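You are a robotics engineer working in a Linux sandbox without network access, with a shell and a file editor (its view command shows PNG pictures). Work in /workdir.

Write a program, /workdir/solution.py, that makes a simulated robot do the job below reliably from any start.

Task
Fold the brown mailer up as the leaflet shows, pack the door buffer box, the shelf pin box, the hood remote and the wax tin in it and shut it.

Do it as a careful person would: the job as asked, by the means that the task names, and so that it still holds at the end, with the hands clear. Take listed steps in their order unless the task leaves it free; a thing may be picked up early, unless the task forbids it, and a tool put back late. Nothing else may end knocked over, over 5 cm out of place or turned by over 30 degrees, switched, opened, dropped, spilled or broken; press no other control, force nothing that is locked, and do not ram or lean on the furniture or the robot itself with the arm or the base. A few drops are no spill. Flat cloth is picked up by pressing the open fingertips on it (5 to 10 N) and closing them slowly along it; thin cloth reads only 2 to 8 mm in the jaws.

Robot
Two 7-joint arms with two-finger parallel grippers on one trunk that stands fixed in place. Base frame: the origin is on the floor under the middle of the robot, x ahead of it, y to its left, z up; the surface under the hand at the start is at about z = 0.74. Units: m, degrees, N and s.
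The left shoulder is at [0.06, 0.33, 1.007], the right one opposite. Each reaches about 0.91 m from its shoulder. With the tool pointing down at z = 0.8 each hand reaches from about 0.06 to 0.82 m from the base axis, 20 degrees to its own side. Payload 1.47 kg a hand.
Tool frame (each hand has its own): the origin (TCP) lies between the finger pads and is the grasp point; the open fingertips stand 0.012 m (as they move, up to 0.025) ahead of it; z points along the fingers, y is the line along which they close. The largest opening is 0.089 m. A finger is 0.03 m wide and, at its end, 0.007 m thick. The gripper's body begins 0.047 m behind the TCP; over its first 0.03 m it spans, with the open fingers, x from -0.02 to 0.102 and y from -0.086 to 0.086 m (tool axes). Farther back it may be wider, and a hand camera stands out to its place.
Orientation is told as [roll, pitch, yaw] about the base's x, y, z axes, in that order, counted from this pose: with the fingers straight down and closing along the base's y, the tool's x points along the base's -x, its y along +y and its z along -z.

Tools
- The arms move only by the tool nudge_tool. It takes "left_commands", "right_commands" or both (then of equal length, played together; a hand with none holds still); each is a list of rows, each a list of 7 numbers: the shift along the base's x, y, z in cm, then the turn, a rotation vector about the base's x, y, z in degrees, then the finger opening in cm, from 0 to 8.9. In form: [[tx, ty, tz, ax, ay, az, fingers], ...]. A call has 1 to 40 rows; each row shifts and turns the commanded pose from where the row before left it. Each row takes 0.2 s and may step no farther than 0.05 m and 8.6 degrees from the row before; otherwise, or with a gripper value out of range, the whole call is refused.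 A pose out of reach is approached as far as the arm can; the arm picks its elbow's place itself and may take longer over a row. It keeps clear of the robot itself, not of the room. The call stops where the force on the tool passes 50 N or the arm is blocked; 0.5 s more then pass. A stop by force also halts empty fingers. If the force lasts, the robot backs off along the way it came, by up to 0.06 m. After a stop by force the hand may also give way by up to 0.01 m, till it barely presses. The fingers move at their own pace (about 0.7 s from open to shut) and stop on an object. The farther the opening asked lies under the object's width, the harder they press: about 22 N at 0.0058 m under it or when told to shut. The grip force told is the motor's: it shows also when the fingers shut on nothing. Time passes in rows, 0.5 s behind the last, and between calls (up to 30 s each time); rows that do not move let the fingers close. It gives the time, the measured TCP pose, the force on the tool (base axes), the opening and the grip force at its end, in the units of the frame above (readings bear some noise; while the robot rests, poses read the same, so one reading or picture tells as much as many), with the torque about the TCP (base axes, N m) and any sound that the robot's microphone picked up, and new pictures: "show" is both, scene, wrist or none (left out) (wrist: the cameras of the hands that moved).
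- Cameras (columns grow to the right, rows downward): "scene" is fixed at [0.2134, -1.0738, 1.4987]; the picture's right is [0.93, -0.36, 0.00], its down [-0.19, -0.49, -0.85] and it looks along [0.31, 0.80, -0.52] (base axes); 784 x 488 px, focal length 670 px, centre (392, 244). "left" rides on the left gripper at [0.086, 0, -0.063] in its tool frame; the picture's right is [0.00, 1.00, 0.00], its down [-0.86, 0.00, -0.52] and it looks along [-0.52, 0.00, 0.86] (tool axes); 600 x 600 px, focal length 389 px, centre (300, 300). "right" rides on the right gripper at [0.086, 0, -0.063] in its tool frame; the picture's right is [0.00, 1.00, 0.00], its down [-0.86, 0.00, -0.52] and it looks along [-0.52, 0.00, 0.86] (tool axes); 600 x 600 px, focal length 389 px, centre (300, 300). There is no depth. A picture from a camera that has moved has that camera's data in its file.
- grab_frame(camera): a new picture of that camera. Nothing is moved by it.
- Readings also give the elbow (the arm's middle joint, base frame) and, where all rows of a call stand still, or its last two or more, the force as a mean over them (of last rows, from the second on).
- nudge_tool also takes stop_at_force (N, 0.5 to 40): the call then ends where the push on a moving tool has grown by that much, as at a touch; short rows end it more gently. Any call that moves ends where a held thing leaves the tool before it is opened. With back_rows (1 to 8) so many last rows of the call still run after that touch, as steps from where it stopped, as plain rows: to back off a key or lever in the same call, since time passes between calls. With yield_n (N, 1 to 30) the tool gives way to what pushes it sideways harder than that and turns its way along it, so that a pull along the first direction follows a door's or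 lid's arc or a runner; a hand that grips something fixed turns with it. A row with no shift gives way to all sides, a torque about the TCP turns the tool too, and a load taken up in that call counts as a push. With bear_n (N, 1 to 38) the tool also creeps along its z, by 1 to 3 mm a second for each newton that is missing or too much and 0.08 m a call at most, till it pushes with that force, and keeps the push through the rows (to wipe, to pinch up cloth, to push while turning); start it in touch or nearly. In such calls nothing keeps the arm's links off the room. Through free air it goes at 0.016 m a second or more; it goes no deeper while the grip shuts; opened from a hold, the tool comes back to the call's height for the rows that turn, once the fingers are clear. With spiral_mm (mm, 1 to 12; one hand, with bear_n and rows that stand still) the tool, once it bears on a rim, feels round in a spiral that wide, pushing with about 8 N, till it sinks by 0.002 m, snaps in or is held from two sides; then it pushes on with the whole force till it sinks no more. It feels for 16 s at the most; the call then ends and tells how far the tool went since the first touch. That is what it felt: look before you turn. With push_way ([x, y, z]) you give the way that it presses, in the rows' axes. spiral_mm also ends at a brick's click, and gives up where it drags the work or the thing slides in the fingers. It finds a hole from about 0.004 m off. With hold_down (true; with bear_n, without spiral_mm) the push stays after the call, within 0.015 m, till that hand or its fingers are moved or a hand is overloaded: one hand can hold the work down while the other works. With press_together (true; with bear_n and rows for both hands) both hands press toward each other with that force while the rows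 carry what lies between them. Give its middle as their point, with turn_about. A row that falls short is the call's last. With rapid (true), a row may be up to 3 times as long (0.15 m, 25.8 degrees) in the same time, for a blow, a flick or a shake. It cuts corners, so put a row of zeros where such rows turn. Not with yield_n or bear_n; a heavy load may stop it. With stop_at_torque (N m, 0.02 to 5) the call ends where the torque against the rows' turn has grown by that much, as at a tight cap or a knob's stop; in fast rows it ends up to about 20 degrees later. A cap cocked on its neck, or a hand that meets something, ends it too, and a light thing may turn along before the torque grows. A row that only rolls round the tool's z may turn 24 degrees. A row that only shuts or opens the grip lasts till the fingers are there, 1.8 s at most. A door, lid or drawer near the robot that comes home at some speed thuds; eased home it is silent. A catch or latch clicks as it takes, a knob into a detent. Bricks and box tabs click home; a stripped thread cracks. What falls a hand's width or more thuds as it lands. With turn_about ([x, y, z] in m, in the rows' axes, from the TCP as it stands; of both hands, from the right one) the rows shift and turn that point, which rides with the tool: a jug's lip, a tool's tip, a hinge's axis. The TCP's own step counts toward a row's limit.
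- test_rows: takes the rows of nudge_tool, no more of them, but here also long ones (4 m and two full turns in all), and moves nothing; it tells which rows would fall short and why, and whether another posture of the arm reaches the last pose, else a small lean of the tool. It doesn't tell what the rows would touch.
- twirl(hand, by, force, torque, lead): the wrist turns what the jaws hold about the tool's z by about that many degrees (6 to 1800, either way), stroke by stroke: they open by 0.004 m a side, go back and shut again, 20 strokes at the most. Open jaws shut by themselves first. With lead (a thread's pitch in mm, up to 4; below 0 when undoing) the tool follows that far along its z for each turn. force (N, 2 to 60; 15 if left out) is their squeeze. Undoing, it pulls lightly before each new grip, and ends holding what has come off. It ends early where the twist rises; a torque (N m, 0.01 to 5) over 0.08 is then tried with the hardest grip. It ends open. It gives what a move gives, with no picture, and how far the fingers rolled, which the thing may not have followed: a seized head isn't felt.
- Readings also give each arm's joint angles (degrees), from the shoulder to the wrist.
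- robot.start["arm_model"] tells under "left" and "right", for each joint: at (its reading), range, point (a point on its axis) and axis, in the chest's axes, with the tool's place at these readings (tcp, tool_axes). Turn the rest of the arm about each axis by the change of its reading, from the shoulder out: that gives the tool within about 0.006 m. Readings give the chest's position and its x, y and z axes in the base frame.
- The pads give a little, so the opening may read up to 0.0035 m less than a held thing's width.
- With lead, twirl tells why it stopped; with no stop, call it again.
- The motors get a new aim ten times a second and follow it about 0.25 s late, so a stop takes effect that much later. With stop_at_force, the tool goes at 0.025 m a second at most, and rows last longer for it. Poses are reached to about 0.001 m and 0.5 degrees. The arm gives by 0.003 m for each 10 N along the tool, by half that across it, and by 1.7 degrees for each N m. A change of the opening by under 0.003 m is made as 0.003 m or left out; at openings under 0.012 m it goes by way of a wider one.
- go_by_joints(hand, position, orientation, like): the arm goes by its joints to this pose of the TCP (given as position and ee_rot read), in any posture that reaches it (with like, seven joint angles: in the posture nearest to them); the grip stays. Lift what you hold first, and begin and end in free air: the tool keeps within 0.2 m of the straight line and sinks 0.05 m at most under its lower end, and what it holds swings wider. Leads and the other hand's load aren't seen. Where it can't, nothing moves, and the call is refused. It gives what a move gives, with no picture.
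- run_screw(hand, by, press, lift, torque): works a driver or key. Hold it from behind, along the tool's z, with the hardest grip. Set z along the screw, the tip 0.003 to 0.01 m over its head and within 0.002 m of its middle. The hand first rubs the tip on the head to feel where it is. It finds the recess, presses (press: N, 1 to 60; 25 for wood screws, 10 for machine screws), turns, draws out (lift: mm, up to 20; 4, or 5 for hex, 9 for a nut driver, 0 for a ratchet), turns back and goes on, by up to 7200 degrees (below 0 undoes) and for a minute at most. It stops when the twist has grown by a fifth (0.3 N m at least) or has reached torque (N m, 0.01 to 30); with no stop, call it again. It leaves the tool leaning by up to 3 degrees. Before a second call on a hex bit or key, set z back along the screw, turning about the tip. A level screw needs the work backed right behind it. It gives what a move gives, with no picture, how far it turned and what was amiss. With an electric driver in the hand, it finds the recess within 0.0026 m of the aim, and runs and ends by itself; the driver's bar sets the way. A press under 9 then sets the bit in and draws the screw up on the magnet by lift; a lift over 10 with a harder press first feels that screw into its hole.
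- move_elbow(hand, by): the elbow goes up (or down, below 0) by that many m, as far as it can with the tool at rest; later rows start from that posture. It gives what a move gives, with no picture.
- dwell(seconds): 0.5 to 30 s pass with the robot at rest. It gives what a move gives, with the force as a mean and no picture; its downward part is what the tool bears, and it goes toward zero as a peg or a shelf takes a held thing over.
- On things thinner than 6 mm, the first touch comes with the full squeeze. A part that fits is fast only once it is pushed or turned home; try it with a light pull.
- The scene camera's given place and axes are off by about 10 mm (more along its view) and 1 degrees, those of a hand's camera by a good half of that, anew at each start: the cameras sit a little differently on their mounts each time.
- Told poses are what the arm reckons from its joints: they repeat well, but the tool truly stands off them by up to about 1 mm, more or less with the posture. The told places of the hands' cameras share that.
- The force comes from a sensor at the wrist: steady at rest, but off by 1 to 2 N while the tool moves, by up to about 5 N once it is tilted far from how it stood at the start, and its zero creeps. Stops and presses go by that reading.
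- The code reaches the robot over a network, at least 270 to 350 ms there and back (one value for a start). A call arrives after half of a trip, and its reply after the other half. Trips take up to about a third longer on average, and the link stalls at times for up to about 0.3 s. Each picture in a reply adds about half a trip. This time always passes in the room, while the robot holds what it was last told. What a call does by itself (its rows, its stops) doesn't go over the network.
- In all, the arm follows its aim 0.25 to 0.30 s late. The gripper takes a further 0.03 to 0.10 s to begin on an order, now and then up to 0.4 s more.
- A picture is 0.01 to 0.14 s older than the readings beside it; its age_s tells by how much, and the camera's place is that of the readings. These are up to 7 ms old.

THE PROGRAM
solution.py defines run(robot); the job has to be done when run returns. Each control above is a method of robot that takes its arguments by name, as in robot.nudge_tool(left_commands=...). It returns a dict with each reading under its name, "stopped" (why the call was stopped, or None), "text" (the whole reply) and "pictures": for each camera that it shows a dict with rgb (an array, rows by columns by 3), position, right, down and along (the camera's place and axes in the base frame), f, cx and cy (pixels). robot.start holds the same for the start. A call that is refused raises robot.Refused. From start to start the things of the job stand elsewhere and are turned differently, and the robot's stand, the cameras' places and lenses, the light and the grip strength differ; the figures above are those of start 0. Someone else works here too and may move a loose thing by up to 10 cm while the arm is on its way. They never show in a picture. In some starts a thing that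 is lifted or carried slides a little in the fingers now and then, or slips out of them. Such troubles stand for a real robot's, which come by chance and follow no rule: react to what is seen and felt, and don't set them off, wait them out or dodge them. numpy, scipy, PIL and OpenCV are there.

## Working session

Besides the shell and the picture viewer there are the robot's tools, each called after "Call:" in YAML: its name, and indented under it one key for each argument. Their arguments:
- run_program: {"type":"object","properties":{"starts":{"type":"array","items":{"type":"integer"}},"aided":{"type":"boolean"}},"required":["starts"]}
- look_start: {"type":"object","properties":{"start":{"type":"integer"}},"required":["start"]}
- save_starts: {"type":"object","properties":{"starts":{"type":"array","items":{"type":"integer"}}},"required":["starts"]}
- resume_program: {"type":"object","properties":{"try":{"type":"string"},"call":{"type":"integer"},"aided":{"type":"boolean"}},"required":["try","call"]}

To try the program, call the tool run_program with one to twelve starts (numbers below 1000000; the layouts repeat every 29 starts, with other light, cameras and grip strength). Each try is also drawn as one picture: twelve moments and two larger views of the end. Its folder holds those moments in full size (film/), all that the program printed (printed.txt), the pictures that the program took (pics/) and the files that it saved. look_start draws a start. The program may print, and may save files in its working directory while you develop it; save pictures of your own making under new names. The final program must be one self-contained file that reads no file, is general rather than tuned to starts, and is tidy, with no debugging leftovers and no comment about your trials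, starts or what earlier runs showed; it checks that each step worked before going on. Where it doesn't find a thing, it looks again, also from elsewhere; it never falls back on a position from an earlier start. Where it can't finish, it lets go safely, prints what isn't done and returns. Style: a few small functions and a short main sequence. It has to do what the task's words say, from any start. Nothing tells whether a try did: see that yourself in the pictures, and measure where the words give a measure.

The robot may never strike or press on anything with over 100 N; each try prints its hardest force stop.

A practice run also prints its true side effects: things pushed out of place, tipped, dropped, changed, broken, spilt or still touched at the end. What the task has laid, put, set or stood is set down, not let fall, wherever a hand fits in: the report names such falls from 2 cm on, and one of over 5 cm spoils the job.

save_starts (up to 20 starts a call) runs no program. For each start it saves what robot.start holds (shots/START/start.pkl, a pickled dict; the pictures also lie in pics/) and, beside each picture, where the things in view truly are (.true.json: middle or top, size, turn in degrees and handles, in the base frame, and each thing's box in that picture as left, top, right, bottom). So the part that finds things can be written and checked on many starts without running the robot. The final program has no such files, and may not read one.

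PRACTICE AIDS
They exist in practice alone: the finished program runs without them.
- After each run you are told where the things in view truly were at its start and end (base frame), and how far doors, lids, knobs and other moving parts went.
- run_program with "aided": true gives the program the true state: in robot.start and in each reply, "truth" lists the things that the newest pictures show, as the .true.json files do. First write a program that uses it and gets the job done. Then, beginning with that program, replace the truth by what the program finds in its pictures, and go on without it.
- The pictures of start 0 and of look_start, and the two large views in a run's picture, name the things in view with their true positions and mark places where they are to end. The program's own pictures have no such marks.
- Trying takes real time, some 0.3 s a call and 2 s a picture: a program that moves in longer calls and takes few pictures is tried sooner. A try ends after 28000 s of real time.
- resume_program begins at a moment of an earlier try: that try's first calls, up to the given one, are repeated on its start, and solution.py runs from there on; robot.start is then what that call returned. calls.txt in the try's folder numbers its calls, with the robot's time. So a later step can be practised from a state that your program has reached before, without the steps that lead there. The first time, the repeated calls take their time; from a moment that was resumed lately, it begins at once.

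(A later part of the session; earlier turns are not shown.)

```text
FAILED

start 619: the program ran to its end; ended at 1129 s after 447 calls; force stops 0; side effects: none; picture: runs/084_start619/film.png
truly, at the start (base frame, m): brown mailer middle [0.609, -0.166, 0.741], turned -96.0 degrees; door buffer box middle [0.773, -0.427, 0.748], turned 162.0 degrees; brown mailer inside top [0.613, -0.167, 0.743], turned -96.0 degrees; shelf pin box middle [0.7, 0.092, 0.749], turned 55.0 degrees; hood remote middle [0.563, -0.466, 0.748], turned 114.0 degrees; wax tin middle [0.597, 0.164, 0.749], turned -174.0 degrees; brown mailer left front ear middle [0.533, -0.037, 0.741], turned to -0.0 degrees (shut 90.0, open 0.0); brown mailer left inner wall middle [0.629, 0.032, 0.741], turned to 0.0 degrees (shut 90.0, open 0.0); brown mailer left wall top middle [0.626, -0.002, 0.741], turned to 0.0 degrees (shut 90.0, open 0.0); brown mailer left outer wall middle [0.622, -0.037, 0.741], turned to -0.0 degrees (shut 90.0, open 0.0); brown mailer right front ear middle [0.508, -0.278, 0.741], turned to -0.0 degrees (shut 90.0, open 0.0); brown mailer front wall middle [0.519, -0.157, 0.741], turned to 0.0 degrees (shut 90.0, open 0.0); brown mailer right inner wall middle [0.589, -0.364, 0.741], turned to 0.0 degrees (shut 90.0, open 0.0); brown mailer right wall top middle [0.592, -0.33, 0.741], turned to 0.0 degrees (shut 90.0, open 0.0); brown mailer right outer wall middle [0.596, -0.296, 0.741], turned to -0.0 degrees (shut 90.0, open 0.0); brown mailer left back ear middle [0.71, -0.055, 0.741], turned to 0.0 degrees (shut 90.0, open 0.0)
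truly, at the end (base frame, m): brown mailer right wall top middle [0.543, -0.197, 0.804], turned to 92.9 degrees (shut 90.0, open 0.0); brown mailer right outer wall middle [0.543, -0.2, 0.773], turned to 89.6 degrees (shut 90.0, open 0.0); brown mailer right lid wing middle [0.543, -0.189, 0.78], turned to 89.0 degrees (shut 90.0, open 0.0); brown mailer right inner wall middle [0.543, -0.193, 0.773], turned to 86.4 degrees (shut 90.0, open 0.0); brown mailer lid middle [0.544, -0.101, 0.803], turned to 90.9 degrees (shut 90.0, open 0.0); brown mailer left wall top middle [0.544, -0.006, 0.805], turned to 84.6 degrees (shut 90.0, open 0.0); brown mailer tuck flap middle [0.487, -0.101, 0.773], turned to 88.6 degrees (shut 90.0, open 0.0); brown mailer front wall middle [0.484, -0.101, 0.773], turned to 89.4 degrees (shut 90.0, open 0.0); brown mailer back wall middle [0.602, -0.102, 0.773], turned to 90.6 degrees (shut 90.0, open 0.0); brown mailer left lid wing middle [0.544, -0.014, 0.78], turned to 89.0 degrees (shut 90.0, open 0.0); brown mailer left outer wall middle [0.544, -0.003, 0.773], turned to 89.6 degrees (shut 90.0, open 0.0); brown mailer left inner wall middle [0.543, -0.01, 0.774], turned to 94.7 degrees (shut 90.0, open 0.0)
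truly, parts that move: brown mailer left front ear turns from 90 (shut) to 0 (open) degrees: -0 at the start, -0.7 to 137.5 on the way, 89.5 at the end; brown mailer left inner wall turns from 90 (shut) to 0 (open) degrees: 0 at the start, 0 to 108.9 on the way, 94.7 at the end; brown mailer left wall top turns from 90 (shut) to 0 (open) degrees: 0 at the start, -0.7 to 98.3 on the way, 84.6 at the end; brown mailer left outer wall turns from 90 (shut) to 0 (open) degrees: -0 at the start, -0 to 90.4 on the way, 89.6 at the end; brown mailer right front ear turns from 90 (shut) to 0 (open) degrees: -0 at the start, -0.7 to 135.2 on the way, 89.5 at the end; brown mailer front wall turns from 90 (shut) to 0 (open) degrees: 0 at the start, 0 to 134.4 on the way, 89.4 at the end; brown mailer right inner wall turns from 90 (shut) to 0 (open) degrees: 0 at the start, 0 to 109.2 on the way, 86.4 at the end; brown mailer right wall top turns from 90 (shut) to 0 (open) degrees: 0 at the start, -0.7 to 98.9 on the way, 92.9 at the end
DONE

start 620: the program ran to its end; ended at 1136 s after 438 calls; force stops 0; side effects: none; picture: runs/084_start620/film.png
truly, at the start (base frame, m): brown mailer middle [0.558, -0.044, 0.741], turned -106.0 degrees; door buffer box middle [0.725, -0.305, 0.748], turned 145.0 degrees; brown mailer inside top [0.562, -0.045, 0.743], turned -106.0 degrees; shelf pin box middle [0.835, 0.205, 0.749], turned -15.0 degrees; hood remote middle [0.597, -0.361, 0.748], turned -70.0 degrees; wax tin middle [0.473, 0.245, 0.749], turned -75.0 degrees; brown mailer right inner wall middle [0.504, -0.236, 0.741], turned to 0.0 degrees (shut 90.0, open 0.0); brown mailer right wall top middle [0.513, -0.203, 0.741], turned to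 0.0 degrees (shut 90.0, open 0.0); brown mailer right back ear middle [0.611, -0.185, 0.741], turned to 0.0 degrees (shut 90.0, open 0.0); brown mailer right outer wall middle [0.523, -0.169, 0.741], turned to -0.0 degrees (shut 90.0, open 0.0); brown mailer left front ear middle [0.506, 0.097, 0.741], turned to -0.0 degrees (shut 90.0, open 0.0); brown mailer right lid wing middle [0.701, -0.2, 0.741], turned to 0.0 degrees (shut 90.0, open 0.0); brown mailer front wall middle [0.471, -0.019, 0.741], turned to 0.0 degrees (shut 90.0, open 0.0); brown mailer left outer wall middle [0.594, 0.081, 0.741], turned to -0.0 degrees (shut 90.0, open 0.0); brown mailer left wall top middle [0.604, 0.114, 0.741], turned to 0.0 degrees (shut 90.0, open 0.0); brown mailer right front ear middle [0.439, -0.136, 0.741], turned to -0.0 degrees (shut 90.0, open 0.0)
truly, at the end (base frame, m): brown mailer right wall top middle [0.488, -0.142, 0.804], turned to 93.0 degrees (shut 90.0, open 0.0); brown mailer right outer wall middle [0.488, -0.145, 0.773], turned to 89.6 degrees (shut 90.0, open 0.0); brown mailer right lid wing middle [0.488, -0.134, 0.779], turned to 89.0 degrees (shut 90.0, open 0.0); brown mailer right inner wall middle [0.488, -0.138, 0.773], turned to 86.3 degrees (shut 90.0, open 0.0); brown mailer lid middle [0.489, -0.046, 0.803], turned to 90.6 degrees (shut 90.0, open 0.0); brown mailer left wall top middle [0.49, 0.049, 0.804], turned to 90.8 degrees (shut 90.0, open 0.0); brown mailer tuck flap middle [0.432, -0.046, 0.773], turned to 89.0 degrees (shut 90.0, open 0.0); brown mailer front wall middle [0.429, -0.046, 0.773], turned to 89.2 degrees (shut 90.0, open 0.0); brown mailer back wall middle [0.547, -0.047, 0.773], turned to 91.1 degrees (shut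 90.0, open 0.0); brown mailer left lid wing middle [0.49, 0.041, 0.779], turned to 89.0 degrees (shut 90.0, open 0.0); brown mailer left outer wall middle [0.49, 0.052, 0.773], turned to 89.6 degrees (shut 90.0, open 0.0); brown mailer left inner wall middle [0.49, 0.045, 0.773], turned to 88.6 degrees (shut 90.0, open 0.0)
truly, parts that move: brown mailer right inner wall turns from 90 (shut) to 0 (open) degrees: 0 at the start, 0 to 108.8 on the way, 86.3 at the end; brown mailer right wall top turns from 90 (shut) to 0 (open) degrees: 0 at the start, -0.8 to 98.7 on the way, 93 at the end; brown mailer right back ear turns from 90 (shut) to 0 (open) degrees: 0 at the start, -1.1 to 132.4 on the way, 89.5 at the end; brown mailer right outer wall turns from 90 (shut) to 0 (open) degrees: -0 at the start, -0.2 to 90.4 on the way, 89.6 at the end; brown mailer left front ear turns from 90 (shut) to 0 (open) degrees: -0 at the start, -1.1 to 133.1 on the way, 89.5 at the end; brown mailer right lid wing turns from 90 (shut) to 0 (open) degrees: 0 at the start, -1 to 166.5 on the way, 89 at the end; brown mailer front wall turns from 90 (shut) to 0 (open) degrees: 0 at the start, 0 to 134.6 on the way, 89.2 at the end; brown mailer left outer wall turns from 90 (shut) to 0 (open) degrees: -0 at the start, -0 to 90.4 on the way, 89.6 at the end
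DONE

start 622: the program ran to its end; ended at 243 s after 96 calls; force stops 0; side effects: none; picture: runs/084_start622/film.png
truly, at the start (base frame, m): brown mailer middle [0.584, -0.103, 0.741], turned -63.0 degrees; door buffer box middle [0.666, -0.428, 0.748], turned -109.0 degrees; brown mailer inside top [0.587, -0.101, 0.743], turned -63.0 degrees; shelf pin box middle [0.567, 0.192, 0.749], turned -73.0 degrees; hood remote middle [0.521, -0.466, 0.748], turned -118.0 degrees; wax tin middle [0.717, 0.163, 0.749], turned 145.0 degrees; brown mailer left inner wall middle [0.494, 0.075, 0.741], turned to 0.0 degrees (shut 90.0, open 0.0); brown mailer left wall top middle [0.509, 0.044, 0.741], turned to 0.0 degrees (shut 90.0, open 0.0); brown mailer left outer wall middle [0.525, 0.013, 0.741], turned to -0.0 degrees (shut 90.0, open 0.0); brown mailer left front ear middle [0.449, -0.035, 0.741], turned to -0.0 degrees (shut 90.0, open 0.0); brown mailer right front ear middle [0.559, -0.251, 0.741], turned to -0.0 degrees (shut 90.0, open 0.0); brown mailer left back ear middle [0.609, 0.046, 0.741], turned to 0.0 degrees (shut 90.0, open 0.0); brown mailer right inner wall middle [0.674, -0.28, 0.741], turned to 0.0 degrees (shut 90.0, open 0.0); brown mailer right wall top middle [0.658, -0.25, 0.741], turned to 0.0 degrees (shut 90.0, open 0.0); brown mailer right outer wall middle [0.642, -0.219, 0.741], turned to -0.0 degrees (shut 90.0, open 0.0); brown mailer front wall middle [0.503, -0.143, 0.741], turned to 0.0 degrees (shut 90.0, open 0.0)
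truly, at the end (base frame, m): brown mailer middle [0.524, -0.06, 0.742], turned -86.0 degrees; door buffer box middle [0.666, -0.428, 0.748], turned -109.0 degrees; brown mailer inside top [0.528, -0.059, 0.743], turned -86.0 degrees; shelf pin box middle [0.601, 0.229, 0.749], turned -72.0 degrees; hood remote middle [0.521, -0.466, 0.748], turned -118.0 degrees; wax tin middle [0.717, 0.163, 0.749], turned 145.0 degrees; brown mailer left inner wall middle [0.51, 0.139, 0.742], turned to 0.0 degrees (shut 90.0, open 0.0); brown mailer right inner wall middle [0.538, -0.258, 0.742], turned to -0.0 degrees (shut 90.0, open 0.0); brown mailer left wall top middle [0.512, 0.105, 0.742], turned to -0.0 degrees (shut 90.0, open 0.0); brown mailer right wall top middle [0.535, -0.224, 0.742], turned to 0.1 degrees (shut 90.0, open 0.0); brown mailer left outer wall middle [0.514, 0.07, 0.742], turned to 0.1 degrees (shut 90.0, open 0.0); brown mailer right outer wall middle [0.533, -0.189, 0.742], turned to 0.1 degrees (shut 90.0, open 0.0); brown mailer left back ear middle [0.604, 0.067, 0.742], turned to 0.1 degrees (shut 90.0, open 0.0); brown mailer right front ear middle [0.444, -0.187, 0.746], turned to 0.1 degrees (shut 90.0, open 0.0); brown mailer left front ear middle [0.426, 0.055, 0.746], turned to 0.0 degrees (shut 90.0, open 0.0); brown mailer right back ear middle [0.621, -0.174, 0.742], turned to 0.0 degrees (shut 90.0, open 0.0)
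truly, parts that move: brown mailer left inner wall turns from 90 (shut) to 0 (open) degrees: 0 at the start, 0 to 0 on the way, 0 at the end; brown mailer left wall top turns from 90 (shut) to 0 (open) degrees: 0 at the start, 0 to 0 on the way, -0 at the end; brown mailer left outer wall turns from 90 (shut) to 0 (open) degrees: -0 at the start, -0 to 0.1 on the way, 0.1 at the end; brown mailer left front ear turns from 90 (shut) to 0 (open) degrees: -0 at the start, -0 to -0 on the way, 0 at the end; brown mailer right front ear turns from 90 (shut) to 0 (open) degrees: -0 at the start, -0 to 0.1 on the way, 0.1 at the end; brown mailer left back ear turns from 90 (shut) to 0 (open) degrees: 0 at the start, 0 to 0.1 on the way, 0.1 at the end; brown mailer right inner wall turns from 90 (shut) to 0 (open) degrees: 0 at the start, 0 to 0 on the way, -0 at the end; brown mailer right wall top turns from 90 (shut) to 0 (open) degrees: 0 at the start, 0 to 0.1 on the way, 0.1 at the end
FAILED

start 624: the program ran to its end; ended at 1126 s after 445 calls; force stops 0; side effects: none; picture: runs/084_start624/film.png
truly, at the start (base frame, m): brown mailer middle [0.544, 0.028, 0.741], turned -92.0 degrees; door buffer box middle [0.768, -0.259, 0.748], turned 37.0 degrees; brown mailer inside top [0.548, 0.028, 0.743], turned -92.0 degrees; shelf pin box middle [0.66, 0.297, 0.749], turned -99.0 degrees; hood remote middle [0.787, -0.135, 0.748], turned 121.0 degrees; wax tin middle [0.789, 0.283, 0.749], turned -147.0 degrees; brown mailer left front ear middle [0.459, 0.152, 0.741], turned to -0.0 degrees (shut 90.0, open 0.0); brown mailer left wall top middle [0.55, 0.193, 0.741], turned to 0.0 degrees (shut 90.0, open 0.0); brown mailer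 left outer wall middle [0.549, 0.158, 0.741], turned to -0.0 degrees (shut 90.0, open 0.0); brown mailer left inner wall middle [0.551, 0.227, 0.741], turned to 0.0 degrees (shut 90.0, open 0.0); brown mailer front wall middle [0.454, 0.031, 0.741], turned to 0.0 degrees (shut 90.0, open 0.0); brown mailer left back ear middle [0.637, 0.146, 0.741], turned to 0.0 degrees (shut 90.0, open 0.0); brown mailer back wall middle [0.634, 0.025, 0.741], turned to -0.0 degrees (shut 90.0, open 0.0); brown mailer right front ear middle [0.45, -0.09, 0.741], turned to -0.0 degrees (shut 90.0, open 0.0); brown mailer left lid wing middle [0.728, 0.132, 0.741], turned to 0.0 degrees (shut 90.0, open 0.0); brown mailer right outer wall middle [0.539, -0.102, 0.741], turned to -0.0 degrees (shut 90.0, open 0.0)
truly, at the end (base frame, m): brown mailer right wall top middle [0.492, -0.07, 0.804], turned to 93.1 degrees (shut 90.0, open 0.0); brown mailer right outer wall middle [0.492, -0.073, 0.773], turned to 89.6 degrees (shut 90.0, open 0.0); brown mailer right lid wing middle [0.492, -0.062, 0.779], turned to 89.0 degrees (shut 90.0, open 0.0); brown mailer right inner wall middle [0.492, -0.066, 0.773], turned to 86.2 degrees (shut 90.0, open 0.0); brown mailer lid middle [0.491, 0.025, 0.802], turned to 91.1 degrees (shut 90.0, open 0.0); brown mailer left wall top middle [0.489, 0.12, 0.804], turned to 91.6 degrees (shut 90.0, open 0.0); brown mailer front wall middle [0.431, 0.024, 0.773], turned to 89.2 degrees (shut 90.0, open 0.0); brown mailer tuck flap middle [0.434, 0.024, 0.772], turned to 88.5 degrees (shut 90.0, open 0.0); brown mailer back wall middle [0.549, 0.026, 0.773], turned to 91.2 degrees (shut 90.0, open 0.0); brown mailer left outer wall middle [0.489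, 0.124, 0.773], turned to 89.6 degrees (shut 90.0, open 0.0); brown mailer left lid wing middle [0.49, 0.113, 0.779], turned to 89.0 degrees (shut 90.0, open 0.0); brown mailer left inner wall middle [0.489, 0.117, 0.773], turned to 87.7 degrees (shut 90.0, open 0.0)
truly, parts that move: brown mailer left front ear turns from 90 (shut) to 0 (open) degrees: -0 at the start, -1.3 to 134.2 on the way, 89.5 at the end; brown mailer left wall top turns from 90 (shut) to 0 (open) degrees: 0 at the start, -0.5 to 98.2 on the way, 91.6 at the end; brown mailer left outer wall turns from 90 (shut) to 0 (open) degrees: -0 at the start, -0.1 to 90.4 on the way, 89.6 at the end; brown mailer left inner wall turns from 90 (shut) to 0 (open) degrees: 0 at the start, 0 to 108 on the way, 87.7 at the end; brown mailer front wall turns from 90 (shut) to 0 (open) degrees: 0 at the start, 0 to 134.8 on the way, 89.2 at the end; brown mailer left back ear turns from 90 (shut) to 0 (open) degrees: 0 at the start, -2.3 to 132.8 on the way, 89.5 at the end; brown mailer back wall turns from 90 (shut) to 0 (open) degrees: -0 at the start, -0 to 91.2 on the way, 91.2 at the end; brown mailer right front ear turns from 90 (shut) to 0 (open) degrees: -0 at the start, -1.3 to 137.2 on the way, 89.5 at the end
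DONE

start 626: the program ran to its end; ended at 1226 s after 456 calls; force stops 0; side effects: none; picture: runs/084_start626/film.png
truly, at the start (base frame, m): brown mailer middle [0.547, -0.216, 0.741], turned -76.0 degrees; door buffer box middle [0.802, -0.386, 0.748], turned 34.0 degrees; brown mailer inside top [0.551, -0.215, 0.743], turned -76.0 degrees; shelf pin box middle [0.544, 0.235, 0.749], turned 167.0 degrees; hood remote middle [0.62, -0.505, 0.748], turned 174.0 degrees; wax tin middle [0.713, 0.024, 0.749], turned 47.0 degrees; brown mailer right front ear middle [0.49, -0.355, 0.741], turned to -0.0 degrees (shut 90.0, open 0.0); brown mailer front wall middle [0.46, -0.237, 0.741], turned to 0.0 degrees (shut 90.0, open 0.0); brown mailer left inner wall middle [0.499, -0.022, 0.741], turned to 0.0 degrees (shut 90.0, open 0.0); brown mailer left wall top middle [0.508, -0.056, 0.741], turned to 0.0 degrees (shut 90.0, open 0.0); brown mailer left front ear middle [0.432, -0.119, 0.741], turned to -0.0 degrees (shut 90.0, open 0.0); brown mailer right outer wall middle [0.578, -0.342, 0.741], turned to -0.0 degrees (shut 90.0, open 0.0); brown mailer left outer wall middle [0.516, -0.089, 0.741], turned to -0.0 degrees (shut 90.0, open 0.0); brown mailer right wall top middle [0.587, -0.376, 0.741], turned to 0.0 degrees (shut 90.0, open 0.0); brown mailer right inner wall middle [0.595, -0.409, 0.741], turned to 0.0 degrees (shut 90.0, open 0.0); brown mailer left back ear middle [0.605, -0.077, 0.741], turned to 0.0 degrees (shut 90.0, open 0.0)
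truly, at the end (base frame, m): brown mailer right wall top middle [0.488, -0.158, 0.804], turned to 92.8 degrees (shut 90.0, open 0.0); brown mailer right outer wall middle [0.488, -0.161, 0.773], turned to 89.6 degrees (shut 90.0, open 0.0); brown mailer right lid wing middle [0.488, -0.15, 0.779], turned to 89.0 degrees (shut 90.0, open 0.0); brown mailer right inner wall middle [0.488, -0.154, 0.773], turned to 86.5 degrees (shut 90.0, open 0.0); brown mailer lid middle [0.487, -0.063, 0.803], turned to 90.8 degrees (shut 90.0, open 0.0); brown mailer left wall top middle [0.485, 0.033, 0.804], turned to 91.0 degrees (shut 90.0, open 0.0); brown mailer tuck flap middle [0.43, -0.063, 0.773], turned to 88.8 degrees (shut 90.0, open 0.0); brown mailer front wall middle [0.427, -0.063, 0.773], turned to 89.4 degrees (shut 90.0, open 0.0); brown mailer back wall middle [0.545, -0.062, 0.773], turned to 91.0 degrees (shut 90.0, open 0.0); brown mailer left lid wing middle [0.486, 0.025, 0.779], turned to 89.0 degrees (shut 90.0, open 0.0); brown mailer left outer wall middle [0.485, 0.036, 0.773], turned to 89.6 degrees (shut 90.0, open 0.0); brown mailer left inner wall middle [0.485, 0.029, 0.773], turned to 88.3 degrees (shut 90.0, open 0.0)
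truly, parts that move: brown mailer right front ear turns from 90 (shut) to 0 (open) degrees: -0 at the start, -1.3 to 135.2 on the way, 89.5 at the end; brown mailer front wall turns from 90 (shut) to 0 (open) degrees: 0 at the start, 0 to 135.1 on the way, 89.4 at the end; brown mailer left inner wall turns from 90 (shut) to 0 (open) degrees: 0 at the start, 0 to 108 on the way, 88.3 at the end; brown mailer left wall top turns from 90 (shut) to 0 (open) degrees: 0 at the start, -0.8 to 98.2 on the way, 91 at the end; brown mailer left front ear turns from 90 (shut) to 0 (open) degrees: -0 at the start, -1.3 to 137.1 on the way, 89.5 at the end; brown mailer right outer wall turns from 90 (shut) to 0 (open) degrees: -0 at the start, -0 to 90.4 on the way, 89.6 at the end; brown mailer left outer wall turns from 90 (shut) to 0 (open) degrees: -0 at the start, -0 to 90.4 on the way, 89.6 at the end; brown mailer right wall top turns from 90 (shut) to 0 (open) degrees: 0 at the start, -0.6 to 98.1 on the way, 92.8 at the end
DONE

start 627: the program ran to its end; ended at 1268 s after 485 calls; force stops 0; side effects: none; picture: runs/084_start627/film.png
truly, at the start (base frame, m): brown mailer middle [0.571, -0.023, 0.741], turned -108.0 degrees; door buffer box middle [0.865, -0.226, 0.748], turned -99.0 degrees; brown mailer inside top [0.575, -0.024, 0.743], turned -108.0 degrees; shelf pin box middle [0.531, 0.276, 0.749], turned 168.0 degrees; hood remote middle [0.458, -0.359, 0.748], turned -60.0 degrees; wax tin middle [0.804, 0.167, 0.749], turned -153.0 degrees; brown mailer left front ear middle [0.525, 0.12, 0.741], turned to -0.0 degrees (shut 90.0, open 0.0); brown mailer right inner wall middle [0.508, -0.212, 0.741], turned to 0.0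 degrees (shut 90.0, open 0.0); brown mailer front wall middle [0.485, 0.005, 0.741], turned to 0.0 degrees (shut 90.0, open 0.0); brown mailer right wall top middle [0.519, -0.18, 0.741], turned to 0.0 degrees (shut 90.0, open 0.0); brown mailer right front ear middle [0.448, -0.11, 0.741], turned to -0.0 degrees (shut 90.0, open 0.0); brown mailer left wall top middle [0.623, 0.133, 0.741], turned to 0.0 degrees (shut 90.0, open 0.0); brown mailer left outer wall middle [0.612, 0.1, 0.741], turned to -0.0 degrees (shut 90.0, open 0.0); brown mailer left inner wall middle [0.634, 0.166, 0.741], turned to 0.0 degrees (shut 90.0, open 0.0); brown mailer right outer wall middle [0.53, -0.146, 0.741], turned to -0.0 degrees (shut 90.0, open 0.0); brown mailer right back ear middle [0.617, -0.166, 0.741], turned to 0.0 degrees (shut 90.0, open 0.0)
truly, at the end (base frame, m): brown mailer right wall top middle [0.493, -0.118, 0.804], turned to 92.9 degrees (shut 90.0, open 0.0); brown mailer right outer wall middle [0.493, -0.122, 0.773], turned to 89.6 degrees (shut 90.0, open 0.0); brown mailer right lid wing middle [0.493, -0.11, 0.78], turned to 89.0 degrees (shut 90.0, open 0.0); brown mailer right inner wall middle [0.493, -0.114, 0.773], turned to 86.5 degrees (shut 90.0, open 0.0); brown mailer lid middle [0.494, -0.023, 0.803], turned to 90.7 degrees (shut 90.0, open 0.0); brown mailer left wall top middle [0.494, 0.072, 0.804], turned to 92.4 degrees (shut 90.0, open 0.0); brown mailer tuck flap middle [0.437, -0.023, 0.773], turned to 88.9 degrees (shut 90.0, open 0.0); brown mailer front wall middle [0.434, -0.023, 0.773], turned to 89.4 degrees (shut 90.0, open 0.0); brown mailer back wall middle [0.552, -0.024, 0.773], turned to 90.8 degrees (shut 90.0,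 open 0.0); brown mailer left lid wing middle [0.495, 0.064, 0.78], turned to 89.0 degrees (shut 90.0, open 0.0); brown mailer left outer wall middle [0.494, 0.075, 0.773], turned to 89.6 degrees (shut 90.0, open 0.0); brown mailer left inner wall middle [0.494, 0.068, 0.773], turned to 86.9 degrees (shut 90.0, open 0.0)
truly, parts that move: brown mailer left front ear turns from 90 (shut) to 0 (open) degrees: -0 at the start, -1.3 to 136.7 on the way, 89.5 at the end; brown mailer right inner wall turns from 90 (shut) to 0 (open) degrees: 0 at the start, 0 to 109.3 on the way, 86.5 at the end; brown mailer front wall turns from 90 (shut) to 0 (open) degrees: 0 at the start, 0 to 135.1 on the way, 89.4 at the end; brown mailer right wall top turns from 90 (shut) to 0 (open) degrees: 0 at the start, -0.7 to 98.8 on the way, 92.9 at the end; brown mailer right front ear turns from 90 (shut) to 0 (open) degrees: -0 at the start, -1.3 to 137.9 on the way, 89.5 at the end; brown mailer left wall top turns from 90 (shut) to 0 (open) degrees: 0 at the start, -0.1 to 98.9 on the way, 92.4 at the end; brown mailer left outer wall turns from 90 (shut) to 0 (open) degrees: -0 at the start, -0.1 to 90.4 on the way, 89.6 at the end; brown mailer left inner wall turns from 90 (shut) to 0 (open) degrees: 0 at the start, 0 to 108.1 on the way, 86.9 at the end
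DONE
```

```bash
cd /workdir; ls; wc -l src/*.py
```

```text
dev
pics
runs
shots
solution.py
src
start0
  225 src/a_geo.py
  319 src/b_see.py
  159 src/c_bot.py
  134 src/d_scene.py
  252 src/e_things.py
  326 src/f_fold.py
  274 src/g_pack.py
 1689 total
```

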